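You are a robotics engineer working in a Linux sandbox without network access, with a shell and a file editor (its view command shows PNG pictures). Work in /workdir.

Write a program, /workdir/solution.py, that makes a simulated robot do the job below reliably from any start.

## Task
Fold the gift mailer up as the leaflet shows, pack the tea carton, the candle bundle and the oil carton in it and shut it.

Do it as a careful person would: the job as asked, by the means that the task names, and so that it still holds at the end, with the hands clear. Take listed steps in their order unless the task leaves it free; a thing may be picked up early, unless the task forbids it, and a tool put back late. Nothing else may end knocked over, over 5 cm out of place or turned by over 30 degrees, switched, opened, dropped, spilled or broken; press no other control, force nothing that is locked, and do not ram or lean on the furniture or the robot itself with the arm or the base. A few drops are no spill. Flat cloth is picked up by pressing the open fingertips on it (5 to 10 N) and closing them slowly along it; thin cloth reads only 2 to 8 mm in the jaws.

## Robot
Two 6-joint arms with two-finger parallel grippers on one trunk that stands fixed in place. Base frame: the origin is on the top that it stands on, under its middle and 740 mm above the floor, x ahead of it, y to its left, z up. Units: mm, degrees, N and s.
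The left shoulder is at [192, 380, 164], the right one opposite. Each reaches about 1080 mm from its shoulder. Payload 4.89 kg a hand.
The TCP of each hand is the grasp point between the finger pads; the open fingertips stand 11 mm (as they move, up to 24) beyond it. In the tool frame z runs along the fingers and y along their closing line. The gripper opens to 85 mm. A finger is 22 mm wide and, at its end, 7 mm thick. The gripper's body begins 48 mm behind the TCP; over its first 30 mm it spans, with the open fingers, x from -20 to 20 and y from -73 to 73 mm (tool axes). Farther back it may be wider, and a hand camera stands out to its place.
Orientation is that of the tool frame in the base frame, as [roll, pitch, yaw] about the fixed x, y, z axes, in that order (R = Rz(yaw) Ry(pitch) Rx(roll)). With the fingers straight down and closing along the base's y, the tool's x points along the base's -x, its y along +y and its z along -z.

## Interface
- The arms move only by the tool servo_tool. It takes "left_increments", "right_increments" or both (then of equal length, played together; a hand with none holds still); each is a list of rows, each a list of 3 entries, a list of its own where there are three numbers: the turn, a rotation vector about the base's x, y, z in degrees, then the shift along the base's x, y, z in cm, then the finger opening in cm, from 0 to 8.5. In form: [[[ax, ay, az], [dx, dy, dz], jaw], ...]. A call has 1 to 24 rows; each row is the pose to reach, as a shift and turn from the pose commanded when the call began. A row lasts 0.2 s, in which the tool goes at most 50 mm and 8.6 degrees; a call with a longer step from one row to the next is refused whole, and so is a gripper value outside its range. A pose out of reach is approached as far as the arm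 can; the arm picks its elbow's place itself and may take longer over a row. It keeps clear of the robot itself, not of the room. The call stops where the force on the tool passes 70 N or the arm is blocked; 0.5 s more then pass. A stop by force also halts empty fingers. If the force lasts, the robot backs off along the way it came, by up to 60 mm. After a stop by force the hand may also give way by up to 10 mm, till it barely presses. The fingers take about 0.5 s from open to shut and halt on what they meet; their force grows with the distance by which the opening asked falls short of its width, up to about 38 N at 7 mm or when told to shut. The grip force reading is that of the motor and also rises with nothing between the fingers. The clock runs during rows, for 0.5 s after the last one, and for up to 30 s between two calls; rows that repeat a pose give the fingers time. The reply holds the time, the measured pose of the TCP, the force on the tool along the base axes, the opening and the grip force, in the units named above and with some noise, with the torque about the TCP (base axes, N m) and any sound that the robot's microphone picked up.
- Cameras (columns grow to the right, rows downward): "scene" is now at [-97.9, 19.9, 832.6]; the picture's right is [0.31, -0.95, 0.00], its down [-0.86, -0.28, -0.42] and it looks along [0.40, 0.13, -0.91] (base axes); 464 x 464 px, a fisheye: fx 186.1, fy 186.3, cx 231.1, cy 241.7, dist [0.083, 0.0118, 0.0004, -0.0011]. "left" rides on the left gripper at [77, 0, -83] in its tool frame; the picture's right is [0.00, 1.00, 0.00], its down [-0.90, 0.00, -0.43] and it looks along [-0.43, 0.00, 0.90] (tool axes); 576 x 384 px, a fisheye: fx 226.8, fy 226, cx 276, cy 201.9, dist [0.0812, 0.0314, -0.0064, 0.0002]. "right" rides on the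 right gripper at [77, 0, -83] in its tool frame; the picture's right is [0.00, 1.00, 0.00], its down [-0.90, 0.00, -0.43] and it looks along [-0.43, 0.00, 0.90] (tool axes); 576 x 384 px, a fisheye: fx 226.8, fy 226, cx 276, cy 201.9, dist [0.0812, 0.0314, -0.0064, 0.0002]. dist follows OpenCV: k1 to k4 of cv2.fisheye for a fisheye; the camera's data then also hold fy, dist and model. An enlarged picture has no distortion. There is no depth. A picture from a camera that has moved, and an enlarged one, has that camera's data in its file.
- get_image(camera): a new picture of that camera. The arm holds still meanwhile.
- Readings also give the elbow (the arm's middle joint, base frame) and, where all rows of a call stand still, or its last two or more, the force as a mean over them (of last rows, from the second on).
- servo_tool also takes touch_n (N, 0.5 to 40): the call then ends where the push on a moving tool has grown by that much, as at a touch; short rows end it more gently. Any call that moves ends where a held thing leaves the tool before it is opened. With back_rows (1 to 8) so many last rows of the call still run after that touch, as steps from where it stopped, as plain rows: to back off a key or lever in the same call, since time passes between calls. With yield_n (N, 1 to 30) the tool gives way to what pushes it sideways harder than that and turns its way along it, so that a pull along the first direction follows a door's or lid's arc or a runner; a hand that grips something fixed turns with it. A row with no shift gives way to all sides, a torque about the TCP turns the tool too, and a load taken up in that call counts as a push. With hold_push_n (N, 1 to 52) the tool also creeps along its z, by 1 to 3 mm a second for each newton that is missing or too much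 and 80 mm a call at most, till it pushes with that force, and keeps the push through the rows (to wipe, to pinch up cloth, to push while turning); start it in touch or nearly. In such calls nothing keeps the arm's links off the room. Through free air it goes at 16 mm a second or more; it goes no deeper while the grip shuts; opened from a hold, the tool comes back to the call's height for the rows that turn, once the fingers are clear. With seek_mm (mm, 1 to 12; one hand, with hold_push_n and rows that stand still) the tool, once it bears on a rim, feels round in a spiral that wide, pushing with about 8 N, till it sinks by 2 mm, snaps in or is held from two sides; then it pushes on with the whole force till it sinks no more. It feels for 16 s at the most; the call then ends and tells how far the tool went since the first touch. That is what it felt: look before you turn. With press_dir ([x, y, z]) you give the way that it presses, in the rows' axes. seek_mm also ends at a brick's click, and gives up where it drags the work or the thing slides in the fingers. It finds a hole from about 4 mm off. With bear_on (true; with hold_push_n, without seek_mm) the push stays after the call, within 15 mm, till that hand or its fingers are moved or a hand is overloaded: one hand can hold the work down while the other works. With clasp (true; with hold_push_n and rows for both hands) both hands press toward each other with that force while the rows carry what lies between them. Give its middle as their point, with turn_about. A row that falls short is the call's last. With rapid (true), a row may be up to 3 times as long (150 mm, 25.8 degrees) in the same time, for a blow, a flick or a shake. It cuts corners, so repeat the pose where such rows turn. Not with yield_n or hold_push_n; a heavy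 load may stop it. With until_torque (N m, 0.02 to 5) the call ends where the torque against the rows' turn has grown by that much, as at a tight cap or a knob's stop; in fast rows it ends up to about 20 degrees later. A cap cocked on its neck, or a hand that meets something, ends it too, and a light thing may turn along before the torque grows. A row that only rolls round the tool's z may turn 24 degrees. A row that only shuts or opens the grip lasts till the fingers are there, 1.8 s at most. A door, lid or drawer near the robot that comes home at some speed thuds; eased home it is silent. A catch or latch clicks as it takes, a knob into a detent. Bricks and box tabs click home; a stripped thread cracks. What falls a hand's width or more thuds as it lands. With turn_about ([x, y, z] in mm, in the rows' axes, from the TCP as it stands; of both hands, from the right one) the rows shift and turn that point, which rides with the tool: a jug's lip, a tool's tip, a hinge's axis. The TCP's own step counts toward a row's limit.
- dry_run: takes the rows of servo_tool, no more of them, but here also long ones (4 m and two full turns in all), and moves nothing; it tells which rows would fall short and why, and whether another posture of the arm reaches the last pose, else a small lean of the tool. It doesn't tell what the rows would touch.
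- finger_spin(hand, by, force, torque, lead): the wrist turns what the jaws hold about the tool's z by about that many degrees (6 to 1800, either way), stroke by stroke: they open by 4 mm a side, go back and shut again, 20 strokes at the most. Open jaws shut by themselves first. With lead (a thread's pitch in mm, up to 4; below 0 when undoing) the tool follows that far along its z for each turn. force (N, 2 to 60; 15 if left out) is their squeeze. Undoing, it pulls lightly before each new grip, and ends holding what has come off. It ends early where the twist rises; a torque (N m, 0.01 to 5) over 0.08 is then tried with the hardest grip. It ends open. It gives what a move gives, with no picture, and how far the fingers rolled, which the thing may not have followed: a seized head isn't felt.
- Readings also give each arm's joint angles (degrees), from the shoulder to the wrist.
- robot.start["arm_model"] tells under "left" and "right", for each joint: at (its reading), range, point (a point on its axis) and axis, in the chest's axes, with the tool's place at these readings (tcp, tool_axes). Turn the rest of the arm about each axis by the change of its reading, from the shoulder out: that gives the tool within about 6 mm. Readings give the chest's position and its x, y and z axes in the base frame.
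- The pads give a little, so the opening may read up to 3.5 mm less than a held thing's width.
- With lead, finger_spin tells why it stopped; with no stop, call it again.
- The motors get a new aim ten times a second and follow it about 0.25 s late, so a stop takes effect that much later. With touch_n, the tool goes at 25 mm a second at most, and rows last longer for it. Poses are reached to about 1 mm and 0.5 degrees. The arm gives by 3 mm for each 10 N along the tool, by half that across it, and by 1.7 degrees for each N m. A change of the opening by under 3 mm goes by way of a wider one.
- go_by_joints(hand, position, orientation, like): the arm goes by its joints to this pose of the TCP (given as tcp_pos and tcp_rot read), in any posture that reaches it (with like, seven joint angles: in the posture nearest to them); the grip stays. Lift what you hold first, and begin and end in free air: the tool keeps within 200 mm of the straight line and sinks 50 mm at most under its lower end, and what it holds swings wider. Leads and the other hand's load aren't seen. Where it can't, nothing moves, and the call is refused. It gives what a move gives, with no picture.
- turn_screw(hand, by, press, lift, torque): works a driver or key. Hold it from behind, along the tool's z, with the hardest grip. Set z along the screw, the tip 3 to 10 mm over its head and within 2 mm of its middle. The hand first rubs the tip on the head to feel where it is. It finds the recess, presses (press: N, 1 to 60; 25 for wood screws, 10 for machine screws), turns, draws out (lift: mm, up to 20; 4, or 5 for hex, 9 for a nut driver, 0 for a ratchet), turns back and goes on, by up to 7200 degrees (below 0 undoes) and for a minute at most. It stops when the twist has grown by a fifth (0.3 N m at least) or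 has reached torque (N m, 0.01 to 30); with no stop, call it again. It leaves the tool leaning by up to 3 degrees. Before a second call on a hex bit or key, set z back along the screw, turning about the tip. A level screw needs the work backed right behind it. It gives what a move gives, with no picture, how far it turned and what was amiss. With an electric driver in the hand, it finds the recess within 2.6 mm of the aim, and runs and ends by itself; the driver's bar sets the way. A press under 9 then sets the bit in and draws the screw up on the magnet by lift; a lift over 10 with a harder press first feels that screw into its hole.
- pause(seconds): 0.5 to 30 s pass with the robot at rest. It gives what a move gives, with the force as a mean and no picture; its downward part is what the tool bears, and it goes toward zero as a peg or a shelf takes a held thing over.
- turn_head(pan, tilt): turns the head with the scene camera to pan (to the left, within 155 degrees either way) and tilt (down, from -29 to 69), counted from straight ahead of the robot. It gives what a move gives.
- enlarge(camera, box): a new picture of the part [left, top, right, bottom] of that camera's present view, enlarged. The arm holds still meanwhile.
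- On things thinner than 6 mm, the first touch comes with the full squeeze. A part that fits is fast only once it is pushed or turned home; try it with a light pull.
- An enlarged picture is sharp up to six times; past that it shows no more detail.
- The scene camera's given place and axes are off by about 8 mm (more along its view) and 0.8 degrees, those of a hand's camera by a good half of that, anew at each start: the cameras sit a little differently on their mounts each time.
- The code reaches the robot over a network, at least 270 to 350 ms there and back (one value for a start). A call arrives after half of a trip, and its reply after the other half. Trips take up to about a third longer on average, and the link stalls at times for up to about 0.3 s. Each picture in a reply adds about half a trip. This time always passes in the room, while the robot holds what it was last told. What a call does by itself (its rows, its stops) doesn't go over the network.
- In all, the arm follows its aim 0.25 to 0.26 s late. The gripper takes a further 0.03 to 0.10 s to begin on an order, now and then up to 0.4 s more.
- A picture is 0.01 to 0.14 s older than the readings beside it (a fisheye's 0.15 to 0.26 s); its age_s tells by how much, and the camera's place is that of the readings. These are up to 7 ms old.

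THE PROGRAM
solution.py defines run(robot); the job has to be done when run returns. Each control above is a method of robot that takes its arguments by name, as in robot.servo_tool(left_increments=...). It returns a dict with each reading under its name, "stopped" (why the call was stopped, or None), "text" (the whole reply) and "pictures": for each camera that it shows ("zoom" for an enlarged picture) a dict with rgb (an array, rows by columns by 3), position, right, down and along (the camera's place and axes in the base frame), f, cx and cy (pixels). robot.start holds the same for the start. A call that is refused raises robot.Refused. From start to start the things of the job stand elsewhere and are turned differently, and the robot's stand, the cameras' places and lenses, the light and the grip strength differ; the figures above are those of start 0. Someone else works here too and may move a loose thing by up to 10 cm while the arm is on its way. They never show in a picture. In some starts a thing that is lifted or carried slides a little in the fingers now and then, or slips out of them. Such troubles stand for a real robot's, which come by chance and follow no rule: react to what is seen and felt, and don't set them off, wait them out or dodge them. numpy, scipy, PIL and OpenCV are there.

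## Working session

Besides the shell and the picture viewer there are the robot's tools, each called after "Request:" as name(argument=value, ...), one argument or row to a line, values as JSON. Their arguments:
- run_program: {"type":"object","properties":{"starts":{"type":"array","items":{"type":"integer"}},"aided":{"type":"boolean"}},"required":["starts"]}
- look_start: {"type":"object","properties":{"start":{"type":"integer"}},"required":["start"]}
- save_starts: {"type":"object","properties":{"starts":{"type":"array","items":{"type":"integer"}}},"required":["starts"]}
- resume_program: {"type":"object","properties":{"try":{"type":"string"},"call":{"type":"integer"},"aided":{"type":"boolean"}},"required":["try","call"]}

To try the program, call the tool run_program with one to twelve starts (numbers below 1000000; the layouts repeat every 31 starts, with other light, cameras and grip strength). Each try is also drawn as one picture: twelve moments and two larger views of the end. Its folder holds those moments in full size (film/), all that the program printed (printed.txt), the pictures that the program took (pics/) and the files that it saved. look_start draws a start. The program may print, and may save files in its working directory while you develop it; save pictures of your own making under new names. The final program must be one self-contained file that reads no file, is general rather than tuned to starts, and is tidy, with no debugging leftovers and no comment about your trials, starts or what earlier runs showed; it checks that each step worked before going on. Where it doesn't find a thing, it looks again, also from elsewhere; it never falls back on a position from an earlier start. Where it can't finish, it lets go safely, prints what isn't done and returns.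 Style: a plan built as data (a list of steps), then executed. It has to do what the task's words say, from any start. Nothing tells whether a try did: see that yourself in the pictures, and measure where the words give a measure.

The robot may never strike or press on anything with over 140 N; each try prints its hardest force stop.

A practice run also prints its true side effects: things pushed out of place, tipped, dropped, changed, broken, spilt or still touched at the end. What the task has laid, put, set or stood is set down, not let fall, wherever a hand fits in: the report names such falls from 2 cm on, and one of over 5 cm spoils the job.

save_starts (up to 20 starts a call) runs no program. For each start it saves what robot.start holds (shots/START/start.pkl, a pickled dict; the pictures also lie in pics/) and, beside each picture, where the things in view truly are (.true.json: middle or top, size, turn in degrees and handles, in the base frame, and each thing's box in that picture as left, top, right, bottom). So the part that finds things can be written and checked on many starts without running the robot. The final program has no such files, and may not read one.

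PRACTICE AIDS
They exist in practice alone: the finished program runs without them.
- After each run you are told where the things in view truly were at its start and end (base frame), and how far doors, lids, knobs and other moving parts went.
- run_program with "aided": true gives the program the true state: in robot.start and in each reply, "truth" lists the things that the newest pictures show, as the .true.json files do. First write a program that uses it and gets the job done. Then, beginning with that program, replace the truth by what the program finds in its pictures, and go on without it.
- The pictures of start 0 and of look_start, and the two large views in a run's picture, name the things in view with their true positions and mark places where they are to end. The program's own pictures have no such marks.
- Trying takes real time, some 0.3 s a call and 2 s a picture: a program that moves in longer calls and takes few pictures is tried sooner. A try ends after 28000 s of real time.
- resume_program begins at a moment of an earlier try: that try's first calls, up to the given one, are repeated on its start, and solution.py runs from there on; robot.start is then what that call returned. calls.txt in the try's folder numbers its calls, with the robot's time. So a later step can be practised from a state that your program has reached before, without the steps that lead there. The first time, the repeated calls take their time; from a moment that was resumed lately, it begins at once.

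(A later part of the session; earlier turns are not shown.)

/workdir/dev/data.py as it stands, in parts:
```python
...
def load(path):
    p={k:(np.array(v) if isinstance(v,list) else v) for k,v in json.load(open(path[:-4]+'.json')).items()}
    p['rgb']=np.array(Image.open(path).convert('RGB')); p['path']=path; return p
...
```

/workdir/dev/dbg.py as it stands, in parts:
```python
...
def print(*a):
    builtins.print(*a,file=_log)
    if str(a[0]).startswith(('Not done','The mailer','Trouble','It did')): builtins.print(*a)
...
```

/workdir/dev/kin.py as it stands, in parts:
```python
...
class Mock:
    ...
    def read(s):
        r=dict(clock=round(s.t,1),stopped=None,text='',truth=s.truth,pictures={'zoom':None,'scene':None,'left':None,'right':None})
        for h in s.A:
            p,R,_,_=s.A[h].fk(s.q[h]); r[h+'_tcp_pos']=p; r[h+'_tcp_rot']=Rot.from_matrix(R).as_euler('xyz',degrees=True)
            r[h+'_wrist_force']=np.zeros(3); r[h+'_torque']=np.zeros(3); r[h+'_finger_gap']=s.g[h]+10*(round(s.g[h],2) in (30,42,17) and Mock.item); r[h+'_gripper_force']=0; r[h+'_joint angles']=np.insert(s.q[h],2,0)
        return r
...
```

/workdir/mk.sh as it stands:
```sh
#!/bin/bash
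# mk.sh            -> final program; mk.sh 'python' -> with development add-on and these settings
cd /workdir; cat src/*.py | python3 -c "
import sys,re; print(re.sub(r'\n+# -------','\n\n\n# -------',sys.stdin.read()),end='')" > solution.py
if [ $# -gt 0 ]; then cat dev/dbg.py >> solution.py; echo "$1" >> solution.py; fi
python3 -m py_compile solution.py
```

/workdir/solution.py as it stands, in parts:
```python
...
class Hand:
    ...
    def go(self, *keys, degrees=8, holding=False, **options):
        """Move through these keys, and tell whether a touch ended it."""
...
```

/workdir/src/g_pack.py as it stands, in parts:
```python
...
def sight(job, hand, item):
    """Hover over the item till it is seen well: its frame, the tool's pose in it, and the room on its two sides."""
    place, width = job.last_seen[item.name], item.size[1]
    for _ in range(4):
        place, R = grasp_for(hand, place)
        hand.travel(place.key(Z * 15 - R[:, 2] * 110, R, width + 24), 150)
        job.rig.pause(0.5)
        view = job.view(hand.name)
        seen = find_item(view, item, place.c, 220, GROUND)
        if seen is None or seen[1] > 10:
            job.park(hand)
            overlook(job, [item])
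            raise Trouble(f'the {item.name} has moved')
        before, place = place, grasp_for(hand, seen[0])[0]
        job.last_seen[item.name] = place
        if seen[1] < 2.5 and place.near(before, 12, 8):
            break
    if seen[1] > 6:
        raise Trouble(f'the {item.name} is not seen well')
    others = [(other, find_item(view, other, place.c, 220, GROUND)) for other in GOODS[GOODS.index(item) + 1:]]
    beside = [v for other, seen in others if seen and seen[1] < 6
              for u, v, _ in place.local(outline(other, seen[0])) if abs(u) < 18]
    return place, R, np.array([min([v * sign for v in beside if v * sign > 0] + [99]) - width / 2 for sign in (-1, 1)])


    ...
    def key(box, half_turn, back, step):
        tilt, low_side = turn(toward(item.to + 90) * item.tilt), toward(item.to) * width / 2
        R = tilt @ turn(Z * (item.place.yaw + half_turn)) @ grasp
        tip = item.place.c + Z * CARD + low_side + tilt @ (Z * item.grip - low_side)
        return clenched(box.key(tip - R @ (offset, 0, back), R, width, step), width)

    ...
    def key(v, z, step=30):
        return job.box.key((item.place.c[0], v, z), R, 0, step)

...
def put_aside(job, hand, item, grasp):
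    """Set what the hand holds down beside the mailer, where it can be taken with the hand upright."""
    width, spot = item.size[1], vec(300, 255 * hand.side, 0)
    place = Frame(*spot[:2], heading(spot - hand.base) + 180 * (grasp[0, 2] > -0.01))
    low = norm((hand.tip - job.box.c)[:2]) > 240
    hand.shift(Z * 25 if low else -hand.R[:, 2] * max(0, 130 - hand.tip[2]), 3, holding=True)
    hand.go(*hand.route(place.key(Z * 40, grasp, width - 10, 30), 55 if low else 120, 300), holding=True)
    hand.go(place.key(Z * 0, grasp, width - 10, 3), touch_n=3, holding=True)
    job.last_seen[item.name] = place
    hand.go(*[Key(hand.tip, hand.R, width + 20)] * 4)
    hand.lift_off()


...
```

```bash
cd /workdir && python3 - <<'E'
import json,glob,numpy as np
from scipy.spatial.transform import Rotation as Ro
for r in ('100','101','102','104'):
    print(r)
    for f in sorted(glob.glob(f'runs/{r}_start151/snap_*.json')):
        s=json.load(open(f))
        t=[t for t in s['truth'] if t['name']=='oil carton']
        if 'oil' in s['tag'] and t and s['read']['left_finger_gap']<30 and s['read']['left_finger_gap']>20 and s['cam']=='zoom':
            t=t[0]; R=Ro.from_euler('xyz',s['read']['left_tcp_rot'],degrees=True).as_matrix()
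            e=R.T@(np.array(t['centre'])-s['read']['left_tcp_pos'])
            print('  ',f[-8:-5],t['centre'],'tilt',t['tilt'],'in tool',e.round(0),'lean',np.degrees(np.arccos(-R[2,2])).round(0),'gap',s['read']['left_finger_gap'])
E
sed -n 366,378p runs/099_start148/calls.txt | tr '\n' ';'; echo; sed -n 327,337p runs/105_start156/calls.txt | tr '\n' ';'
```

```text
100
   046 [205.0, 605.0, 21.0] tilt 0 in tool [ 1.  0. 21.] lean 15.0 gap 26.8
   048 [205.0, 605.0, 45.0] tilt 0 in tool [ 1.  0. 21.] lean 15.0 gap 26.8
   050 [299.0, 254.0, 31.0] tilt 3 in tool [-2. -1. 33.] lean 15.0 gap 27.3
   052 [299.0, 254.0, 13.0] tilt 3 in tool [-2. -1. 33.] lean 15.0 gap 27.3
   066 [299.0, 254.0, 12.0] tilt 0 in tool [-2.  0. 21.] lean 0.0 gap 26.8
   068 [299.0, 256.0, 38.0] tilt 0 in tool [-1.  0. 21.] lean 0.0 gap 26.8
   070 [270.0, 189.0, 122.0] tilt 19 in tool [-2. -1. 21.] lean 19.0 gap 26.8
   073 [270.0, 190.0, 122.0] tilt 19 in tool [-2.  0. 21.] lean 19.0 gap 26.8
   075 [290.0, -33.0, 90.0] tilt 19 in tool [-2.  1. 21.] lean 19.0 gap 26.8
   077 [288.0, -55.0, 34.0] tilt 19 in tool [-2. -0. 20.] lean 19.0 gap 26.8
   079 [288.0, -56.0, 31.0] tilt 19 in tool [-2. -0. 20.] lean 19.0 gap 26.8
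101
   062 [205.0, 605.0, 20.0] tilt 0 in tool [ 1.  0. 22.] lean 15.0 gap 26.7
   064 [205.0, 606.0, 45.0] tilt 0 in tool [ 0.  0. 21.] lean 15.0 gap 26.7
   066 [300.0, 255.0, 43.0] tilt 0 in tool [ 1. -0. 22.] lean 15.0 gap 26.7
   068 [301.0, 255.0, 12.0] tilt 0 in tool [ 0.  0. 22.] lean 15.0 gap 26.7
   082 [301.0, 254.0, 12.0] tilt 0 in tool [-3.  0. 21.] lean 0.0 gap 27.0
   084 [301.0, 254.0, 38.0] tilt 0 in tool [-3.  0. 21.] lean 0.0 gap 27.0
   086 [270.0, 190.0, 120.0] tilt 19 in tool [-3. -0. 23.] lean 19.0 gap 27.0
   089 [270.0, 190.0, 120.0] tilt 19 in tool [-3.  0. 23.] lean 19.0 gap 27.0
   091 [286.0, -34.0, 88.0] tilt 19 in tool [-3.  0. 23.] lean 19.0 gap 27.0
   093 [286.0, -55.0, 31.0] tilt 19 in tool [-3.  0. 23.] lean 19.0 gap 27.0
   095 [287.0, -56.0, 28.0] tilt 19 in tool [-3.  0. 23.] lean 19.0 gap 27.0
   098 [287.0, -57.0, 28.0] tilt 19 in tool [-3. -0. 23.] lean 19.0 gap 27.0
   101 [287.0, -57.0, 28.0] tilt 19 in tool [-3. -0. 23.] lean 19.0 gap 27.0
   104 [287.0, -57.0, 25.0] tilt 19 in tool [-3. -0. 23.] lean 19.0 gap 27.0
   107 [287.0, -57.0, 25.0] tilt 19 in tool [-3. -0. 23.] lean 19.0 gap 27.0
   110 [286.0, -57.0, 25.0] tilt 19 in tool [-3. -0. 23.] lean 19.0 gap 27.0
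102
   047 [205.0, 604.0, 20.0] tilt 0 in tool [ 2. -0. 22.] lean 15.0 gap 26.6
   049 [205.0, 605.0, 45.0] tilt 0 in tool [ 1. -0. 22.] lean 15.0 gap 26.6
   051 [300.0, 254.0, 42.0] tilt 0 in tool [ 1.  0. 22.] lean 15.0 gap 26.6
   053 [300.0, 256.0, 12.0] tilt 0 in tool [ 1. -0. 22.] lean 15.0 gap 26.6
   067 [299.0, 256.0, 13.0] tilt 0 in tool [-0. -0. 21.] lean 0.0 gap 27.3
   069 [299.0, 256.0, 37.0] tilt 0 in tool [-1. -1. 21.] lean 0.0 gap 27.3
   071 [268.0, 190.0, 124.0] tilt 23 in tool [-0. -0. 21.] lean 23.0 gap 27.3
   074 [269.0, 190.0, 124.0] tilt 23 in tool [-1. -0. 21.] lean 23.0 gap 27.3
   076 [285.0, -25.0, 89.0] tilt 23 in tool [-1.  0. 20.] lean 23.0 gap 27.3
   078 [289.0, -54.0, 33.0] tilt 23 in tool [-1. -0. 21.] lean 23.0 gap 27.3
   080 [289.0, -55.0, 31.0] tilt 23 in tool [-1. -0. 21.] lean 23.0 gap 27.3
   081 [289.0, -55.0, 31.0] tilt 23 in tool [-1. -0. 21.] lean 23.0 gap 27.3
104
   047 [204.0, 605.0, 20.0] tilt 0 in tool [ 1.  0. 22.] lean 15.0 gap 27.2
   049 [204.0, 605.0, 45.0] tilt 0 in tool [ 0.  0. 22.] lean 15.0 gap 27.2
   051 [300.0, 254.0, 42.0] tilt 1 in tool [ 1.  0. 22.] lean 15.0 gap 27.2
   053 [299.0, 256.0, 12.0] tilt 1 in tool [ 1.  0. 23.] lean 15.0 gap 27.2
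   067 [299.0, 255.0, 12.0] tilt 0 in tool [-1. -0. 21.] lean 0.0 gap 27.5
   069 [298.0, 255.0, 37.0] tilt 0 in tool [-1. -1. 21.] lean 0.0 gap 27.5
   071 [266.0, 191.0, 124.0] tilt 19 in tool [-0. -0. 21.] lean 19.0 gap 27.5
   074 [266.0, 191.0, 124.0] tilt 19 in tool [-1. -0. 21.] lean 19.0 gap 27.5
   076 [283.0, -33.0, 90.0] tilt 19 in tool [-1.  1. 21.] lean 19.0 gap 27.5
   078 [288.0, -57.0, 33.0] tilt 19 in tool [-1.  0. 20.] lean 19.0 gap 27.5
   080 [288.0, -60.0, 27.0] tilt 19 in tool [-1. -0. 21.] lean 19.0 gap 27.5
   081 [288.0, -60.0, 27.0] tilt 19 in tool [-1. -0. 21.] lean 19.0 gap 27.5
366 891.4 s enlarge;367 897.1 s servo_tool;368 898.5 s pause;369 898.8 s get_image;370 900.2 s servo_tool;371 904.3 s servo_tool;372 906.6 s servo_tool;373 908.1 s servo_tool;374 909.3 s servo_tool;375 911.9 s servo_tool;376 916.0 s servo_tool;377 916.3 s enlarge;378 916.9 s enlarge;
327 811.3 s servo_tool;328 812.6 s pause;329 812.9 s get_image;330 814.2 s servo_tool;331 818.1 s servo_tool;332 820.4 s servo_tool;333 821.8 s servo_tool;334 827.4 s servo_tool;335 828.4 s servo_tool;336 831.2 s servo_tool;337 835.8 s servo_tool;
```

```bash
cd /workdir && python3 - <<'E'
p='/workdir/src/g_pack.py'; s=open(p).read()
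a="""    hand.go(place.key(Z * 0, grasp, width - 10, 3), touch_n=3, holding=True)
    job.last_seen[item.name] = place
"""
b="""    job.last_seen[item.name] = place
    hand.go(place.key(Z * 0, grasp, width - 10, 3), touch_n=3, holding=True)
"""
assert a in s; open(p,'w').write(s.replace(a,b))
E
./mk.sh && cp solution.py /tmp/solution_106.py && cp -r src /tmp/src_106 && wc -l solution.py && grep -n -i -E "truth|open\(|debug|start [0-9]|trial|json|pickle" solution.py; awk 'length>120' solution.py | wc -l; sed -n 1,30p solution.py; tail -12 solution.py
```

```text
1784 solution.py
0
"""Fold the gift mailer as its leaflet shows, pack the three goods and shut the lid.

PLAN, at the end of this file, lists the steps, each with its acts and a check. A model of the mailer's
panels is fitted to the head camera's pictures to tell where it lies and how far each hinge is folded.
One hand holds the mailer down while the other folds.

Units are mm, degrees, N and s. A heading is an angle about the vertical. The mailer's own axes start
in the middle of its floor: u runs along the front wall, v toward the lid, z up.
"""
import math
import re
from collections import namedtuple
from functools import partial

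import cv2
import numpy as np
from scipy.optimize import least_squares
from scipy.spatial.transform import Rotation

LEFT, RIGHT, SCENE = 'left', 'right', 'scene'
X, Y, Z = np.eye(3)

# A pose of the point between the fingertips, the gap between them, and the mm per row on the way there.
Key = namedtuple('Key', 'tip R gap step', defaults=(0, 45))


class Trouble(Exception):
    """A step went wrong in a way that a fresh try may mend."""


    return False


def run(robot):
    job = Job(robot)
    for number, step in enumerate(PLAN):
        if not carry_out(job, step):
            print('Not done: ' + '; '.join(left.name for left in PLAN[number:]) + '.')
            break
    else:
        print('The mailer is folded, packed and shut.')
    job.withdraw()
```

Request:
run_program(
  starts=[169,170,171,172,173,174,175,176,177,178,179,180],
)

```text
start 169: the program ran to its end; ended at 980 s after 385 calls; force stops 0; side effects: none; picture: runs/106_start169/film.png
truly, at the start (base frame, mm): gift mailer middle [270.0, 313.0, 2.0], turned 80.0 degrees; tea carton middle [234.0, 675.0, 18.0], turned -97.0 degrees; gift mailer inside top [266.0, 313.0, 3.0], turned 80.0 degrees; candle bundle middle [76.0, 700.0, 18.0], turned -102.0 degrees; oil carton middle [155.0, 688.0, 20.0], turned -97.0 degrees; order board middle [150.0, 689.0, 4.0], turned -99.0 degrees; gift mailer left front ear middle [342.0, 176.0, 2.0], turned to -0.0 degrees (shut 90.0, open 0.0); gift mailer left inner wall middle [235.0, 109.0, 2.0], turned to 0.0 degrees (shut 90.0, open 0.0); gift mailer left wall top middle [242.0, 145.0, 2.0], turned to 0.0 degrees (shut 90.0, open 0.0); gift mailer left outer wall middle [248.0, 182.0, 2.0], turned to 0.0 degrees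 (shut 90.0, open 0.0); gift mailer right inner wall middle [305.0, 516.0, 2.0], turned to 0.0 degrees (shut 90.0, open 0.0); gift mailer right lid wing middle [102.0, 456.0, 2.0], turned to 0.0 degrees (shut 90.0, open 0.0); gift mailer right back ear middle [198.0, 449.0, 2.0], turned to 0.0 degrees (shut 90.0, open 0.0); gift mailer front wall middle [364.0, 297.0, 2.0], turned to 0.0 degrees (shut 90.0, open 0.0); gift mailer right wall top middle [299.0, 480.0, 2.0], turned to 0.0 degrees (shut 90.0, open 0.0); gift mailer left back ear middle [157.0, 208.0, 2.0], turned to 0.0 degrees (shut 90.0, open 0.0)
truly, at the end (base frame, mm): gift mailer middle [314.0, -2.0, 2.0], turned -95.0 degrees; tea carton middle [350.0, 25.0, 13.0], turned 85.0 degrees; gift mailer inside top [318.0, -2.0, 3.0], turned -95.0 degrees; candle bundle middle [280.0, 26.0, 13.0], turned 84.0 degrees; oil carton middle [314.0, -61.0, 15.0], turned 175.0 degrees; order board middle [150.0, 689.0, 4.0], turned -99.0 degrees
truly, parts that move: gift mailer left front ear turns from 90 (shut) to 0 (open) degrees: -0 at the start, -27.9 to 150.8 on the way, 89.5 at the end; gift mailer left inner wall turns from 90 (shut) to 0 (open) degrees: 0 at the start, 0 to 109.3 on the way, 97.7 at the end; gift mailer left wall top turns from 90 (shut) to 0 (open) degrees: 0 at the start, -0.8 to 98 on the way, 81.6 at the end; gift mailer left outer wall turns from 90 (shut) to 0 (open) degrees: 0 at the start, 0 to 90.4 on the way, 89.7 at the end; gift mailer right inner wall turns from 90 (shut) to 0 (open) degrees: 0 at the start, -0.1 to 109.3 on the way, 97.1 at the end; gift mailer right lid wing turns from 90 (shut) to 0 (open) degrees: 0 at the start, 0 to 153.2 on the way, 89.8 at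 the end; gift mailer right back ear turns from 90 (shut) to 0 (open) degrees: 0 at the start, -73.1 to 145.9 on the way, 89.6 at the end; gift mailer front wall turns from 90 (shut) to 0 (open) degrees: 0 at the start, 0 to 147 on the way, 83.9 at the end
It did not work to fold the right front ear in.
The mailer is folded, packed and shut.

start 170: the program ran to its end; ended at 1114 s after 443 calls; force stops 0; side effects: none; picture: runs/106_start170/film.png
truly, at the start (base frame, mm): gift mailer middle [310.0, 286.0, 2.0], turned 100.0 degrees; tea carton middle [-16.0, 655.0, 18.0], turned 86.0 degrees; gift mailer inside top [306.0, 285.0, 3.0], turned 100.0 degrees; candle bundle middle [143.0, 639.0, 18.0], turned 81.0 degrees; oil carton middle [64.0, 647.0, 20.0], turned 86.0 degrees; gift mailer left inner wall middle [347.0, 83.0, 2.0], turned to 0.0 degrees (shut 90.0, open 0.0); gift mailer left front ear middle [425.0, 182.0, 2.0], turned to -0.0 degrees (shut 90.0, open 0.0); gift mailer left wall top middle [341.0, 119.0, 2.0], turned to 0.0 degrees (shut 90.0, open 0.0); gift mailer left outer wall middle [334.0, 156.0, 2.0], turned to 0.0 degrees (shut 90.0, open 0.0); gift mailer left back ear middle [239.0, 149.0, 2.0], turned to 0.0 degrees (shut 90.0, open 0.0); gift mailer front wall middle [404.0, 303.0, 2.0], turned to 0.0 degrees (shut 90.0, open 0.0); order board middle [69.0, 646.0, 4.0], turned 84.0 degrees; gift mailer left lid wing middle [143.0, 141.0, 2.0], turned to 0.0 degrees (shut 90.0, open 0.0); gift mailer back wall middle [216.0, 269.0, 2.0], turned to -0.0 degrees (shut 90.0, open 0.0); gift mailer right inner wall middle [273.0, 489.0, 2.0], turned to 0.0 degrees (shut 90.0, open 0.0); gift mailer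 right wall top middle [279.0, 453.0, 2.0], turned to 0.0 degrees (shut 90.0, open 0.0)
truly, at the end (base frame, mm): gift mailer middle [317.0, 11.0, 2.0], turned -93.0 degrees; tea carton middle [350.0, 42.0, 13.0], turned -93.0 degrees; gift mailer inside top [321.0, 11.0, 3.0], turned -93.0 degrees; candle bundle middle [283.0, 35.0, 13.0], turned -94.0 degrees; oil carton middle [320.0, -47.0, 15.0], turned -2.0 degrees; order board middle [79.0, 646.0, 4.0], turned 85.0 degrees
truly, parts that move: gift mailer left inner wall turns from 90 (shut) to 0 (open) degrees: 0 at the start, 0 to 108.8 on the way, 96.2 at the end; gift mailer left front ear turns from 90 (shut) to 0 (open) degrees: -0 at the start, -27.9 to 152.1 on the way, 89.5 at the end; gift mailer left wall top turns from 90 (shut) to 0 (open) degrees: 0 at the start, -0.8 to 97.9 on the way, 83.2 at the end; gift mailer left outer wall turns from 90 (shut) to 0 (open) degrees: 0 at the start, 0 to 90.4 on the way, 89.6 at the end; gift mailer left back ear turns from 90 (shut) to 0 (open) degrees: 0 at the start, -74.9 to 149.8 on the way, 89.6 at the end; gift mailer front wall turns from 90 (shut) to 0 (open) degrees: 0 at the start, 0 to 147 on the way, 84 at the end; gift mailer left lid wing turns from 90 (shut) to 0 (open) degrees: 0 at the start, 0 to 150.8 on the way, 88.4 at the end; gift mailer back wall turns from 90 (shut) to 0 (open) degrees: -0 at the start, -0 to 160.2 on the way, 90.5 at the end
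It did not work to tuck the flap in and shut the lid.
Trouble while trying to tuck the flap in and shut the lid: stopped in row 21 (right hand): the arm was blocked.
The mailer is folded, packed and shut.

start 171: the program ran to its end; ended at 1137 s after 460 calls; force stops 0; side effects: none; picture: runs/106_start171/film.png
truly, at the start (base frame, mm): gift mailer middle [251.0, 420.0, 2.0], turned 160.0 degrees; tea carton middle [187.0, 670.0, 18.0], turned -99.0 degrees; gift mailer inside top [249.0, 416.0, 3.0], turned 160.0 degrees; candle bundle middle [31.0, 702.0, 18.0], turned -104.0 degrees; oil carton middle [109.0, 686.0, 20.0], turned -99.0 degrees; order board middle [104.0, 687.0, 4.0], turned -101.0 degrees; gift mailer left lid wing middle [292.0, 203.0, 2.0], turned to 0.0 degrees (shut 90.0, open 0.0); gift mailer right front ear middle [167.0, 550.0, 2.0], turned to -0.0 degrees (shut 90.0, open 0.0); gift mailer left back ear middle [334.0, 290.0, 2.0], turned to 0.0 degrees (shut 90.0, open 0.0); gift mailer left inner wall middle [445.0, 350.0, 2.0], turned to 0.0 degrees (shut 90.0, open 0.0); gift mailer front wall middle [283.0, 510.0, 2.0], turned to 0.0 degrees (shut 90.0, open 0.0); gift mailer tuck flap middle [156.0, 157.0, 2.0], turned to -0.0 degrees (shut 90.0, open 0.0); gift mailer right inner wall middle [56.0, 490.0, 2.0], turned to 0.0 degrees (shut 90.0, open 0.0); gift mailer right wall top middle [91.0, 478.0, 2.0], turned to 0.0 degrees (shut 90.0, open 0.0); gift mailer left wall top middle [411.0, 363.0, 2.0], turned to 0.0 degrees (shut 90.0, open 0.0)
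truly, at the end (base frame, mm): gift mailer middle [325.0, -1.0, 2.0], turned -91.0 degrees; tea carton middle [355.0, 25.0, 13.0], turned 89.0 degrees; gift mailer inside top [329.0, -1.0, 3.0], turned -91.0 degrees; candle bundle middle [292.0, 24.0, 13.0], turned 88.0 degrees; oil carton middle [326.0, -63.0, 15.0], turned 179.0 degrees; order board middle [104.0, 687.0, 4.0], turned -101.0 degrees
truly, parts that move: gift mailer left lid wing turns from 90 (shut) to 0 (open) degrees: 0 at the start, -0.1 to 152 on the way, 89.1 at the end; gift mailer right front ear turns from 90 (shut) to 0 (open) degrees: -0 at the start, -38.4 to 153.2 on the way, 89.5 at the end; gift mailer left back ear turns from 90 (shut) to 0 (open) degrees: 0 at the start, -73.9 to 150 on the way, 89.6 at the end; gift mailer left inner wall turns from 90 (shut) to 0 (open) degrees: 0 at the start, 0 to 109.8 on the way, 93.1 at the end; gift mailer front wall turns from 90 (shut) to 0 (open) degrees: 0 at the start, -0.1 to 149.6 on the way, 84.2 at the end; gift mailer tuck flap turns from 90 (shut) to 0 (open) degrees: -0 at the start, -0 to 123.7 on the way, 88.5 at the end; gift mailer right inner wall turns from 90 (shut) to 0 (open) degrees: 0 at the start, 0 to 109.6 on the way, 98 at the end; gift mailer right wall top turns from 90 (shut) to 0 (open) degrees: 0 at the start, -0.8 to 98.9 on the way, 81.4 at the end
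The mailer is folded, packed and shut.

start 172: the program ran to its end; ended at 981 s after 395 calls; force stops 0; side effects: none; picture: runs/106_start172/film.png
truly, at the start (base frame, mm): gift mailer middle [300.0, 289.0, 2.0], turned 76.0 degrees; tea carton middle [173.0, 595.0, 18.0], turned -152.0 degrees; gift mailer inside top [296.0, 290.0, 3.0], turned 76.0 degrees; candle bundle middle [102.0, 738.0, 18.0], turned -157.0 degrees; oil carton middle [138.0, 666.0, 20.0], turned -152.0 degrees; order board middle [135.0, 671.0, 4.0], turned -154.0 degrees; gift mailer left front ear middle [361.0, 147.0, 2.0], turned to -0.0 degrees (shut 90.0, open 0.0); gift mailer left inner wall middle [249.0, 89.0, 2.0], turned to 0.0 degrees (shut 90.0, open 0.0); gift mailer left wall top middle [258.0, 125.0, 2.0], turned to 0.0 degrees (shut 90.0, open 0.0); gift mailer left outer wall middle [267.0, 161.0, 2.0], turned to 0.0 degrees (shut 90.0, open 0.0); gift mailer front wall middle [392.0, 266.0, 2.0], turned to 0.0 degrees (shut 90.0, open 0.0); gift mailer left back ear middle [178.0, 194.0, 2.0], turned to 0.0 degrees (shut 90.0, open 0.0); gift mailer back wall middle [207.0, 313.0, 2.0], turned to -0.0 degrees (shut 90.0, open 0.0)
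truly, at the end (base frame, mm): gift mailer middle [325.0, -2.0, 2.0], turned -92.0 degrees; tea carton middle [359.0, 26.0, 13.0], turned 88.0 degrees; gift mailer inside top [329.0, -2.0, 3.0], turned -92.0 degrees; candle bundle middle [290.0, 19.0, 13.0], turned 88.0 degrees; oil carton middle [333.0, -62.0, 15.0], turned 178.0 degrees; order board middle [135.0, 671.0, 4.0], turned -154.0 degrees
truly, parts that move: gift mailer left front ear turns from 90 (shut) to 0 (open) degrees: -0 at the start, -33.7 to 153.6 on the way, 89.7 at the end; gift mailer left inner wall turns from 90 (shut) to 0 (open) degrees: 0 at the start, -0.1 to 108.1 on the way, 98.5 at the end; gift mailer left wall top turns from 90 (shut) to 0 (open) degrees: 0 at the start, -0.8 to 98.2 on the way, 80.8 at the end; gift mailer left outer wall turns from 90 (shut) to 0 (open) degrees: 0 at the start, 0 to 90.4 on the way, 89.7 at the end; gift mailer front wall turns from 90 (shut) to 0 (open) degrees: 0 at the start, 0 to 148.5 on the way, 83.8 at the end; gift mailer left back ear turns from 90 (shut) to 0 (open) degrees: 0 at the start, -73.7 to 148.9 on the way, 89.6 at the end; gift mailer back wall turns from 90 (shut) to 0 (open) degrees: -0 at the start, -0.1 to 159.8 on the way, 91.1 at the end; gift mailer right inner wall turns from 90 (shut) to 0 (open) degrees: 0 at the start, 0 to 109.3 on the way, 98 at the end
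The mailer is folded, packed and shut.

start 173: the program ran to its end; ended at 913 s after 361 calls; force stops 0; side effects: none; picture: runs/106_start173/film.png
truly, at the start (base frame, mm): gift mailer middle [258.0, 344.0, 2.0], turned 67.0 degrees; tea carton middle [70.0, 740.0, 18.0], turned 58.0 degrees; gift mailer inside top [254.0, 346.0, 3.0], turned 67.0 degrees; candle bundle middle [202.0, 651.0, 18.0], turned 53.0 degrees; oil carton middle [136.0, 695.0, 20.0], turned 58.0 degrees; order board middle [140.0, 693.0, 4.0], turned 56.0 degrees; gift mailer left front ear middle [298.0, 195.0, 2.0], turned to -0.0 degrees (shut 90.0, open 0.0); gift mailer left inner wall middle [179.0, 153.0, 2.0], turned to 0.0 degrees (shut 90.0, open 0.0); gift mailer left wall top middle [193.0, 187.0, 2.0], turned to 0.0 degrees (shut 90.0, open 0.0); gift mailer right lid wing middle [125.0, 521.0, 2.0], turned to 0.0 degrees (shut 90.0, open 0.0); gift mailer left outer wall middle [207.0, 222.0, 2.0], turned to 0.0 degrees (shut 90.0, open 0.0); gift mailer front wall middle [346.0, 308.0, 2.0], turned to 0.0 degrees (shut 90.0, open 0.0); gift mailer right back ear middle [218.0, 493.0, 2.0], turned to 0.0 degrees (shut 90.0, open 0.0); gift mailer right inner wall middle [337.0, 535.0, 2.0], turned to 0.0 degrees (shut 90.0, open 0.0); gift mailer right wall top middle [323.0, 501.0, 2.0], turned to 0.0 degrees (shut 90.0, open 0.0)
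truly, at the end (base frame, mm): gift mailer middle [322.0, -1.0, 2.0], turned -90.0 degrees; tea carton middle [356.0, 28.0, 13.0], turned -90.0 degrees; gift mailer inside top [326.0, -1.0, 3.0], turned -90.0 degrees; candle bundle middle [285.0, 20.0, 13.0], turned -91.0 degrees; oil carton middle [328.0, -61.0, 15.0], turned 0.0 degrees; order board middle [140.0, 693.0, 4.0], turned 56.0 degrees
truly, parts that move: gift mailer left front ear turns from 90 (shut) to 0 (open) degrees: -0 at the start, -27.9 to 151.6 on the way, 89.5 at the end; gift mailer left inner wall turns from 90 (shut) to 0 (open) degrees: 0 at the start, 0 to 109 on the way, 99.1 at the end; gift mailer left wall top turns from 90 (shut) to 0 (open) degrees: 0 at the start, -0.9 to 94.4 on the way, 80.2 at the end; gift mailer right lid wing turns from 90 (shut) to 0 (open) degrees: 0 at the start, -9.9 to 153.4 on the way, 89.9 at the end; gift mailer left outer wall turns from 90 (shut) to 0 (open) degrees: 0 at the start, 0 to 90.4 on the way, 89.7 at the end; gift mailer front wall turns from 90 (shut) to 0 (open) degrees: 0 at the start, 0 to 146.8 on the way, 83.8 at the end; gift mailer right back ear turns from 90 (shut) to 0 (open) degrees: 0 at the start, -75.8 to 158.8 on the way, 89.6 at the end; gift mailer right inner wall turns from 90 (shut) to 0 (open) degrees: 0 at the start, 0 to 108.9 on the way, 97 at the end
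The mailer is folded, packed and shut.

start 174: the program ran to its end; ended at 1085 s after 430 calls; force stops 0; side effects: none; picture: runs/106_start174/film.png
truly, at the start (base frame, mm): gift mailer middle [234.0, 363.0, 2.0], turned 120.0 degrees; tea carton middle [166.0, 740.0, 18.0], turned 93.0 degrees; gift mailer inside top [230.0, 361.0, 3.0], turned 120.0 degrees; candle bundle middle [326.0, 744.0, 18.0], turned 88.0 degrees; oil carton middle [246.0, 742.0, 20.0], turned 93.0 degrees; gift mailer left inner wall middle [338.0, 185.0, 2.0], turned to 0.0 degrees (shut 90.0, open 0.0); gift mailer left wall top middle [320.0, 217.0, 2.0], turned to 0.0 degrees (shut 90.0, open 0.0); order board middle [251.0, 742.0, 4.0], turned 91.0 degrees; gift mailer left outer wall middle [301.0, 249.0, 2.0], turned to 0.0 degrees (shut 90.0, open 0.0); gift mailer left front ear middle [377.0, 305.0, 2.0], turned to -0.0 degrees (shut 90.0, open 0.0); gift mailer left back ear middle [214.0, 210.0, 2.0], turned to 0.0 degrees (shut 90.0, open 0.0)
truly, at the end (base frame, mm): gift mailer middle [318.0, 0.0, 2.0], turned -92.0 degrees; tea carton middle [353.0, 29.0, 13.0], turned -92.0 degrees; gift mailer inside top [322.0, 0.0, 3.0], turned -92.0 degrees; candle bundle middle [286.0, 21.0, 13.0], turned -92.0 degrees; oil carton middle [328.0, -60.0, 15.0], turned -2.0 degrees; order board middle [251.0, 742.0, 4.0], turned 91.0 degrees
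truly, parts that move: gift mailer left inner wall turns from 90 (shut) to 0 (open) degrees: 0 at the start, 0 to 108.4 on the way, 97 at the end; gift mailer left wall top turns from 90 (shut) to 0 (open) degrees: 0 at the start, -0.9 to 98.1 on the way, 82.4 at the end; gift mailer left outer wall turns from 90 (shut) to 0 (open) degrees: 0 at the start, 0 to 90.4 on the way, 89.6 at the end; gift mailer left front ear turns from 90 (shut) to 0 (open) degrees: -0 at the start, -27.9 to 152.9 on the way, 89.7 at the end; gift mailer left back ear turns from 90 (shut) to 0 (open) degrees: 0 at the start, -74.8 to 149.1 on the way, 89.6 at the end; gift mailer right front ear turns from 90 (shut) to 0 (open) degrees: -0 at the start, -27.9 to 151.9 on the way, 89.5 at the end; gift mailer left lid wing turns from 90 (shut) to 0 (open) degrees: 0 at the start, -1.2 to 153.3 on the way, 89.9 at the end; gift mailer back wall turns from 90 (shut) to 0 (open) degrees: -0 at the start, -0.1 to 160.1 on the way, 91.1 at the end
The mailer is folded, packed and shut.

start 175: the program ran to its end; ended at 987 s after 402 calls; force stops 0; side effects: none; picture: runs/106_start175/film.png
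truly, at the start (base frame, mm): gift mailer middle [348.0, 237.0, 2.0], turned 106.0 degrees; tea carton middle [131.0, 659.0, 18.0], turned 79.0 degrees; gift mailer inside top [344.0, 236.0, 3.0], turned 106.0 degrees; candle bundle middle [287.0, 624.0, 18.0], turned 74.0 degrees; oil carton middle [209.0, 641.0, 20.0], turned 79.0 degrees; gift mailer left inner wall middle [406.0, 39.0, 2.0], turned to 0.0 degrees (shut 90.0, open 0.0); gift mailer left wall top middle [396.0, 74.0, 2.0], turned to 0.0 degrees (shut 90.0, open 0.0); gift mailer left front ear middle [473.0, 146.0, 2.0], turned to -0.0 degrees (shut 90.0, open 0.0); gift mailer left outer wall middle [385.0, 110.0, 2.0], turned to 0.0 degrees (shut 90.0, open 0.0); order board middle [214.0, 640.0, 4.0], turned 77.0 degrees; gift mailer left back ear middle [292.0, 93.0, 2.0], turned to 0.0 degrees (shut 90.0, open 0.0); gift mailer front wall middle [439.0, 264.0, 2.0], turned to 0.0 degrees (shut 90.0, open 0.0); gift mailer left lid wing middle [197.0, 76.0, 2.0], turned to 0.0 degrees (shut 90.0, open 0.0); gift mailer back wall middle [256.0, 210.0, 2.0], turned to -0.0 degrees (shut 90.0, open 0.0); gift mailer lid middle [166.0, 184.0, 2.0], turned to -0.0 degrees (shut 90.0, open 0.0); gift mailer right inner wall middle [289.0, 435.0, 2.0], turned to 0.0 degrees (shut 90.0, open 0.0)
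truly, at the end (base frame, mm): gift mailer middle [328.0, -3.0, 2.0], turned -91.0 degrees; tea carton middle [360.0, 25.0, 13.0], turned -93.0 degrees; gift mailer inside top [332.0, -3.0, 3.0], turned -91.0 degrees; candle bundle middle [295.0, 17.0, 13.0], turned -91.0 degrees; oil carton middle [337.0, -64.0, 15.0], turned -1.0 degrees; order board middle [214.0, 640.0, 4.0], turned 77.0 degrees
truly, parts that move: gift mailer left inner wall turns from 90 (shut) to 0 (open) degrees: 0 at the start, 0 to 108.8 on the way, 98.5 at the end; gift mailer left wall top turns from 90 (shut) to 0 (open) degrees: 0 at the start, -0.9 to 98.9 on the way, 80.8 at the end; gift mailer left front ear turns from 90 (shut) to 0 (open) degrees: -0 at the start, -33.9 to 151.2 on the way, 89.5 at the end; gift mailer left outer wall turns from 90 (shut) to 0 (open) degrees: 0 at the start, 0 to 90.4 on the way, 89.7 at the end; gift mailer left back ear turns from 90 (shut) to 0 (open) degrees: 0 at the start, -73.5 to 147.4 on the way, 89.6 at the end; gift mailer front wall turns from 90 (shut) to 0 (open) degrees: 0 at the start, 0 to 148.5 on the way, 83.9 at the end; gift mailer left lid wing turns from 90 (shut) to 0 (open) degrees: 0 at the start, 0 to 151.4 on the way, 89.2 at the end; gift mailer back wall turns from 90 (shut) to 0 (open) degrees: -0 at the start, -0 to 159.7 on the way, 91.1 at the end
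The mailer is folded, packed and shut.

start 176: the program ran to its end; ended at 953 s after 375 calls; force stops 0; side effects: none; picture: runs/106_start176/film.png
truly, at the start (base frame, mm): gift mailer middle [288.0, 266.0, 2.0], turned 63.0 degrees; tea carton middle [78.0, 717.0, 18.0], turned 69.0 degrees; gift mailer inside top [284.0, 268.0, 3.0], turned 63.0 degrees; candle bundle middle [225.0, 655.0, 18.0], turned 64.0 degrees; oil carton middle [151.0, 686.0, 20.0], turned 69.0 degrees; gift mailer left front ear middle [317.0, 115.0, 2.0], turned to -0.0 degrees (shut 90.0, open 0.0); gift mailer front wall middle [373.0, 224.0, 2.0], turned to 0.0 degrees (shut 90.0, open 0.0); order board middle [156.0, 684.0, 4.0], turned 67.0 degrees; gift mailer left outer wall middle [228.0, 148.0, 2.0], turned to 0.0 degrees (shut 90.0, open 0.0); gift mailer left wall top middle [212.0, 114.0, 2.0], turned to 0.0 degrees (shut 90.0, open 0.0); gift mailer right front ear middle [427.0, 334.0, 2.0], turned to -0.0 degrees (shut 90.0, open 0.0); gift mailer left inner wall middle [195.0, 81.0, 2.0], turned to 0.0 degrees (shut 90.0, open 0.0); gift mailer right outer wall middle [347.0, 385.0, 2.0], turned to 0.0 degrees (shut 90.0, open 0.0); gift mailer left back ear middle [148.0, 199.0, 2.0], turned to 0.0 degrees (shut 90.0, open 0.0); gift mailer back wall middle [202.0, 309.0, 2.0], turned to -0.0 degrees (shut 90.0, open 0.0); gift mailer right wall top middle [363.0, 418.0, 2.0], turned to 0.0 degrees (shut 90.0, open 0.0)
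truly, at the end (base frame, mm): gift mailer middle [322.0, -1.0, 2.0], turned -91.0 degrees; tea carton middle [356.0, 27.0, 13.0], turned -91.0 degrees; gift mailer inside top [326.0, -1.0, 3.0], turned -91.0 degrees; candle bundle middle [286.0, 18.0, 13.0], turned -92.0 degrees; oil carton middle [329.0, -62.0, 15.0], turned -2.0 degrees; order board middle [156.0, 684.0, 4.0], turned 67.0 degrees
truly, parts that move: gift mailer left front ear turns from 90 (shut) to 0 (open) degrees: -0 at the start, -24.9 to 152.5 on the way, 89.5 at the end; gift mailer front wall turns from 90 (shut) to 0 (open) degrees: 0 at the start, 0 to 145.5 on the way, 83.7 at the end; gift mailer left outer wall turns from 90 (shut) to 0 (open) degrees: 0 at the start, 0 to 90.4 on the way, 89.7 at the end; gift mailer left wall top turns from 90 (shut) to 0 (open) degrees: 0 at the start, -0.8 to 98.1 on the way, 80 at the end; gift mailer right front ear turns from 90 (shut) to 0 (open) degrees: -0 at the start, -24.9 to 151.4 on the way, 89.5 at the end; gift mailer left inner wall turns from 90 (shut) to 0 (open) degrees: 0 at the start, -0.1 to 108.9 on the way, 99.3 at the end; gift mailer right outer wall turns from 90 (shut) to 0 (open) degrees: 0 at the start, 0 to 90.4 on the way, 89.7 at the end; gift mailer left back ear turns from 90 (shut) to 0 (open) degrees: 0 at the start, -74.7 to 147.8 on the way, 89.6 at the end
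The mailer is folded, packed and shut.

start 177: the program ran to its end; ended at 1187 s after 474 calls; force stops 0; side effects: none; picture: runs/106_start177/film.png
truly, at the start (base frame, mm): gift mailer middle [36.0, -175.0, 2.0], turned -80.0 degrees; tea carton middle [418.0, -442.0, 18.0], turned -87.0 degrees; gift mailer inside top [40.0, -174.0, 3.0], turned -80.0 degrees; candle bundle middle [258.0, -443.0, 18.0], turned -92.0 degrees; oil carton middle [338.0, -442.0, 20.0], turned -87.0 degrees; mailer leaflet middle [500.0, -85.0, 133.0], turned -88.0 degrees; order board middle [333.0, -442.0, 4.0], turned -89.0 degrees; gift mailer tuck flap middle [312.0, -129.0, 2.0], turned to -0.0 degrees (shut 90.0, open 0.0); gift mailer left lid wing middle [205.0, -33.0, 2.0], turned to 0.0 degrees (shut 90.0, open 0.0); gift mailer lid middle [223.0, -144.0, 2.0], turned to 0.0 degrees (shut 90.0, open 0.0); gift mailer right lid wing middle [242.0, -255.0, 2.0], turned to 0.0 degrees (shut 90.0, open 0.0); gift mailer left back ear middle [109.0, -39.0, 2.0], turned to 0.0 degrees (shut 90.0, open 0.0); gift mailer back wall middle [130.0, -159.0, 2.0], turned to -0.0 degrees (shut 90.0, open 0.0)
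truly, at the end (base frame, mm): gift mailer middle [262.0, -8.0, 2.0], turned -92.0 degrees; gift mailer inside top [266.0, -8.0, 3.0], turned -92.0 degrees
truly, parts that move: gift mailer tuck flap turns from 90 (shut) to 0 (open) degrees: -0 at the start, -0 to 124.9 on the way, 88.5 at the end; gift mailer left lid wing turns from 90 (shut) to 0 (open) degrees: 0 at the start, -1.4 to 151.3 on the way, 89.2 at the end; gift mailer lid turns from 90 (shut) to 0 (open) degrees: 0 at the start, -61.6 to 91.1 on the way, 91 at the end; gift mailer right lid wing turns from 90 (shut) to 0 (open) degrees: 0 at the start, -8.8 to 151.6 on the way, 89.2 at the end; gift mailer left back ear turns from 90 (shut) to 0 (open) degrees: 0 at the start, -74.7 to 149.1 on the way, 89.6 at the end; gift mailer back wall turns from 90 (shut) to 0 (open) degrees: -0 at the start, -0.1 to 160.1 on the way, 91.1 at the end; gift mailer right back ear turns from 90 (shut) to 0 (open) degrees: 0 at the start, -74.7 to 157.9 on the way, 89.6 at the end; gift mailer right outer wall turns from 90 (shut) to 0 (open) degrees: 0 at the start, 0 to 90.4 on the way, 89.7 at the end
Trouble while trying to pack the candle bundle: a finger came down on something at the candle bundle.
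The mailer is folded, packed and shut.

start 178: the program ran to its end; ended at 991 s after 389 calls; force stops 0; side effects: none; picture: runs/106_start178/film.png
truly, at the start (base frame, mm): gift mailer middle [294.0, 341.0, 2.0], turned 76.0 degrees; tea carton middle [354.0, 761.0, 18.0], turned -85.0 degrees; gift mailer inside top [290.0, 341.0, 3.0], turned 76.0 degrees; candle bundle middle [194.0, 752.0, 18.0], turned -90.0 degrees; oil carton middle [274.0, 757.0, 20.0], turned -85.0 degrees; gift mailer left front ear middle [356.0, 199.0, 2.0], turned to -0.0 degrees (shut 90.0, open 0.0); gift mailer left inner wall middle [244.0, 140.0, 2.0], turned to 0.0 degrees (shut 90.0, open 0.0); gift mailer left wall top middle [253.0, 176.0, 2.0], turned to 0.0 degrees (shut 90.0, open 0.0); gift mailer left outer wall middle [262.0, 212.0, 2.0], turned to 0.0 degrees (shut 90.0, open 0.0); order board middle [269.0, 757.0, 4.0], turned -87.0 degrees; gift mailer front wall middle [386.0, 318.0, 2.0], turned to 0.0 degrees (shut 90.0, open 0.0); gift mailer left back ear middle [173.0, 244.0, 2.0], turned to 0.0 degrees (shut 90.0, open 0.0)
truly, at the end (base frame, mm): gift mailer middle [323.0, -3.0, 2.0], turned -92.0 degrees; tea carton middle [357.0, 25.0, 13.0], turned 88.0 degrees; gift mailer inside top [327.0, -3.0, 3.0], turned -92.0 degrees; candle bundle middle [291.0, 19.0, 13.0], turned 88.0 degrees; oil carton middle [328.0, -63.0, 15.0], turned 178.0 degrees; order board middle [269.0, 757.0, 4.0], turned -87.0 degrees
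truly, parts that move: gift mailer left front ear turns from 90 (shut) to 0 (open) degrees: -0 at the start, -27.9 to 152.4 on the way, 89.5 at the end; gift mailer left inner wall turns from 90 (shut) to 0 (open) degrees: 0 at the start, 0 to 108.9 on the way, 98.7 at the end; gift mailer left wall top turns from 90 (shut) to 0 (open) degrees: 0 at the start, -0.8 to 98.5 on the way, 80.7 at the end; gift mailer left outer wall turns from 90 (shut) to 0 (open) degrees: 0 at the start, 0 to 90.4 on the way, 89.7 at the end; gift mailer front wall turns from 90 (shut) to 0 (open) degrees: 0 at the start, 0 to 147 on the way, 83.8 at the end; gift mailer left back ear turns from 90 (shut) to 0 (open) degrees: 0 at the start, -74.2 to 150.6 on the way, 89.6 at the end; gift mailer right inner wall turns from 90 (shut) to 0 (open) degrees: 0 at the start, 0 to 109.3 on the way, 97.9 at the end; gift mailer right wall top turns from 90 (shut) to 0 (open) degrees: 0 at the start, -0.8 to 98 on the way, 81.4 at the end
The mailer is folded, packed and shut.

start 179: the program ran to its end; ended at 1092 s after 440 calls; force stops 0; side effects: none; picture: runs/106_start179/film.png
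truly, at the start (base frame, mm): gift mailer middle [54.0, -183.0, 2.0], turned -101.0 degrees; tea carton middle [232.0, -547.0, 18.0], turned 86.0 degrees; gift mailer inside top [58.0, -184.0, 3.0], turned -101.0 degrees; candle bundle middle [391.0, -565.0, 18.0], turned 81.0 degrees; oil carton middle [311.0, -556.0, 20.0], turned 86.0 degrees; mailer leaflet middle [549.0, -204.0, 133.0], turned -82.0 degrees; gift mailer left lid wing middle [262.0, -109.0, 2.0], turned to 0.0 degrees (shut 90.0, open 0.0); gift mailer tuck flap middle [329.0, -237.0, 2.0], turned to -0.0 degrees (shut 90.0, open 0.0); gift mailer left back ear middle [170.0, -81.0, 2.0], turned to 0.0 degrees (shut 90.0, open 0.0); gift mailer lid middle [240.0, -219.0, 2.0], turned to -0.0 degrees (shut 90.0, open 0.0); gift mailer back wall middle [148.0, -201.0, 2.0], turned to -0.0 degrees (shut 90.0, open 0.0); gift mailer left inner wall middle [94.0, 20.0, 2.0], turned to 0.0 degrees (shut 90.0, open 0.0); gift mailer left wall top middle [87.0, -16.0, 2.0], turned to 0.0 degrees (shut 90.0, open 0.0)
truly, at the end (base frame, mm): gift mailer middle [286.0, -4.0, 2.0], turned -90.0 degrees; gift mailer inside top [290.0, -4.0, 3.0], turned -90.0 degrees; order board middle [309.0, -555.0, 4.0], turned 84.0 degrees
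truly, parts that move: gift mailer left lid wing turns from 90 (shut) to 0 (open) degrees: 0 at the start, -0.2 to 152.2 on the way, 89.2 at the end; gift mailer tuck flap turns from 90 (shut) to 0 (open) degrees: -0 at the start, -0 to 124.6 on the way, 88.5 at the end; gift mailer left back ear turns from 90 (shut) to 0 (open) degrees: 0 at the start, -75.4 to 148.5 on the way, 89.6 at the end; gift mailer lid turns from 90 (shut) to 0 (open) degrees: -0 at the start, -62.5 to 91.1 on the way, 91 at the end; gift mailer back wall turns from 90 (shut) to 0 (open) degrees: -0 at the start, -0 to 160.3 on the way, 91.1 at the end; gift mailer left inner wall turns from 90 (shut) to 0 (open) degrees: 0 at the start, 0 to 109 on the way, 95 at the end; gift mailer left wall top turns from 90 (shut) to 0 (open) degrees: 0 at the start, -0.9 to 98.1 on the way, 84.3 at the end; gift mailer right lid wing turns from 90 (shut) to 0 (open) degrees: 0 at the start, -9.1 to 150.5 on the way, 89.1 at the end
The mailer is folded, packed and shut.

start 180: the program ran to its end; ended at 965 s after 379 calls; force stops 0; side effects: none; picture: runs/106_start180/film.png
truly, at the start (base frame, mm): gift mailer middle [260.0, 237.0, 2.0], turned 118.0 degrees; tea carton middle [260.0, 718.0, 18.0], turned -85.0 degrees; gift mailer inside top [257.0, 236.0, 3.0], turned 118.0 degrees; candle bundle middle [100.0, 710.0, 18.0], turned -90.0 degrees; oil carton middle [180.0, 714.0, 20.0], turned -85.0 degrees; order board middle [175.0, 714.0, 4.0], turned -87.0 degrees; gift mailer left inner wall middle [358.0, 55.0, 2.0], turned to 0.0 degrees (shut 90.0, open 0.0); gift mailer left wall top middle [341.0, 88.0, 2.0], turned to 0.0 degrees (shut 90.0, open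 0.0); gift mailer left front ear middle [401.0, 174.0, 2.0], turned to -0.0 degrees (shut 90.0, open 0.0); gift mailer left outer wall middle [323.0, 121.0, 2.0], turned to 0.0 degrees (shut 90.0, open 0.0); gift mailer left back ear middle [235.0, 85.0, 2.0], turned to 0.0 degrees (shut 90.0, open 0.0); gift mailer front wall middle [344.0, 282.0, 2.0], turned to 0.0 degrees (shut 90.0, open 0.0); gift mailer left lid wing middle [146.0, 49.0, 2.0], turned to 0.0 degrees (shut 90.0, open 0.0); gift mailer back wall middle [176.0, 192.0, 2.0], turned to -0.0 degrees (shut 90.0, open 0.0); gift mailer right inner wall middle [163.0, 420.0, 2.0], turned to 0.0 degrees (shut 90.0, open 0.0)
truly, at the end (base frame, mm): gift mailer middle [320.0, -2.0, 2.0], turned -91.0 degrees; tea carton middle [354.0, 27.0, 13.0], turned 89.0 degrees; gift mailer inside top [324.0, -2.0, 3.0], turned -91.0 degrees; candle bundle middle [286.0, 21.0, 13.0], turned 89.0 degrees; oil carton middle [326.0, -60.0, 15.0], turned 179.0 degrees; order board middle [175.0, 714.0, 4.0], turned -87.0 degrees
truly, parts that move: gift mailer left inner wall turns from 90 (shut) to 0 (open) degrees: 0 at the start, 0 to 109.5 on the way, 98 at the end; gift mailer left wall top turns from 90 (shut) to 0 (open) degrees: 0 at the start, -0.8 to 98 on the way, 81.3 at the end; gift mailer left front ear turns from 90 (shut) to 0 (open) degrees: -0 at the start, -36.4 to 152.9 on the way, 89.5 at the end; gift mailer left outer wall turns from 90 (shut) to 0 (open) degrees: 0 at the start, 0 to 90.4 on the way, 89.7 at the end; gift mailer left back ear turns from 90 (shut) to 0 (open) degrees: 0 at the start, -74 to 148.4 on the way, 89.6 at the end; gift mailer front wall turns from 90 (shut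) to 0 (open) degrees: 0 at the start, 0 to 149.1 on the way, 83.9 at the end; gift mailer left lid wing turns from 90 (shut) to 0 (open) degrees: 0 at the start, -1.2 to 152.2 on the way, 89.3 at the end; gift mailer back wall turns from 90 (shut) to 0 (open) degrees: -0 at the start, -0 to 159.9 on the way, 91.1 at the end
The mailer is folded, packed and shut.
```

```bash
cd /workdir && cmp solution.py /tmp/solution_106.py && python3 - <<'E'
import glob
from PIL import Image, ImageDraw
W=Image.new('RGB',(1600,1200))
for i,d in enumerate(sorted(glob.glob('runs/106_start*'))):
    f=sorted(glob.glob(d+'/pics/*_zoom.png'))[-1]
    im=Image.open(f).convert('RGB').resize((400,400)); ImageDraw.Draw(im).text((5,5),d[-3:]+' '+f[-12:],fill='white')
    W.paste(im,(i%4*400,i//4*400))
W.save('/tmp/ends.png')
E
ls runs/106_start170/pics | grep zoom.png | tail -22 | tr '\n' ' '; tail -75 runs/106_start170/calls.txt | awk '{printf "%s:%s:%s ",$1,$2,substr($4,1,3)}'
```

```text
377_zoom.png 378_zoom.png 382_zoom.png 383_zoom.png 384_zoom.png 393_zoom.png 416_zoom.png 423_zoom.png 424_zoom.png 428_zoom.png 440_zoom.png 443_zoom.png 455_zoom.png 457_zoom.png 463_zoom.png 483_zoom.png 485_zoom.png 486_zoom.png 487_zoom.png 498_zoom.png 499_zoom.png 500_zoom.png 369:922.2:ser 370:922.6:enl 371:923.2:enl 372:928.5:ser 373:931.7:ser 374:934.2:ser 375:934.5:enl 376:937.9:ser 377:938.9:ser 378:944.6:ser 379:945.6:ser 380:948.3:ser 381:954.1:pau 382:957.2:ser 383:959.8:ser 384:962.9:ser 385:965.9:ser 386:966.3:enl 387:970.3:ser 388:972.8:ser 389:973.1:enl 390:976.7:ser 391:977.8:ser 392:983.4:ser 393:984.5:ser 394:987.1:ser 395:993.0:pau 396:996.0:ser 397:998.7:ser 398:1001.9:ser 399:1005.0:ser 400:1005.3:enl 401:1008.8:ser 402:1009.2:enl 403:1010.7:ser 404:1012.3:ser 405:1014.2:ser 406:1017.4:ser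 407:1019.9:ser 408:1020.2:enl 409:1023.6:ser 410:1024.6:ser 411:1028.7:ser 412:1034.5:pau 413:1036.6:ser 414:1038.9:ser 415:1043.3:ser 416:1046.7:ser 417:1049.0:ser 418:1051.6:ser 419:1053.2:ser 420:1055.9:ser 421:1057.9:ser 422:1059.6:ser 423:1063.1:ser 424:1064.6:ser 425:1066.0:ser 426:1071.7:ser 427:1072.0:enl 428:1078.6:ser 429:1078.9:enl 430:1079.6:enl 431:1082.4:enl 432:1083.9:ser 433:1085.5:ser 434:1087.9:ser 435:1092.8:ser 436:1094.2:ser 437:1099.9:ser 438:1102.6:ser 439:1108.4:ser 440:1109.4:ser 441:1109.8:enl 442:1111.1:enl 443:1113.8:enl 
```

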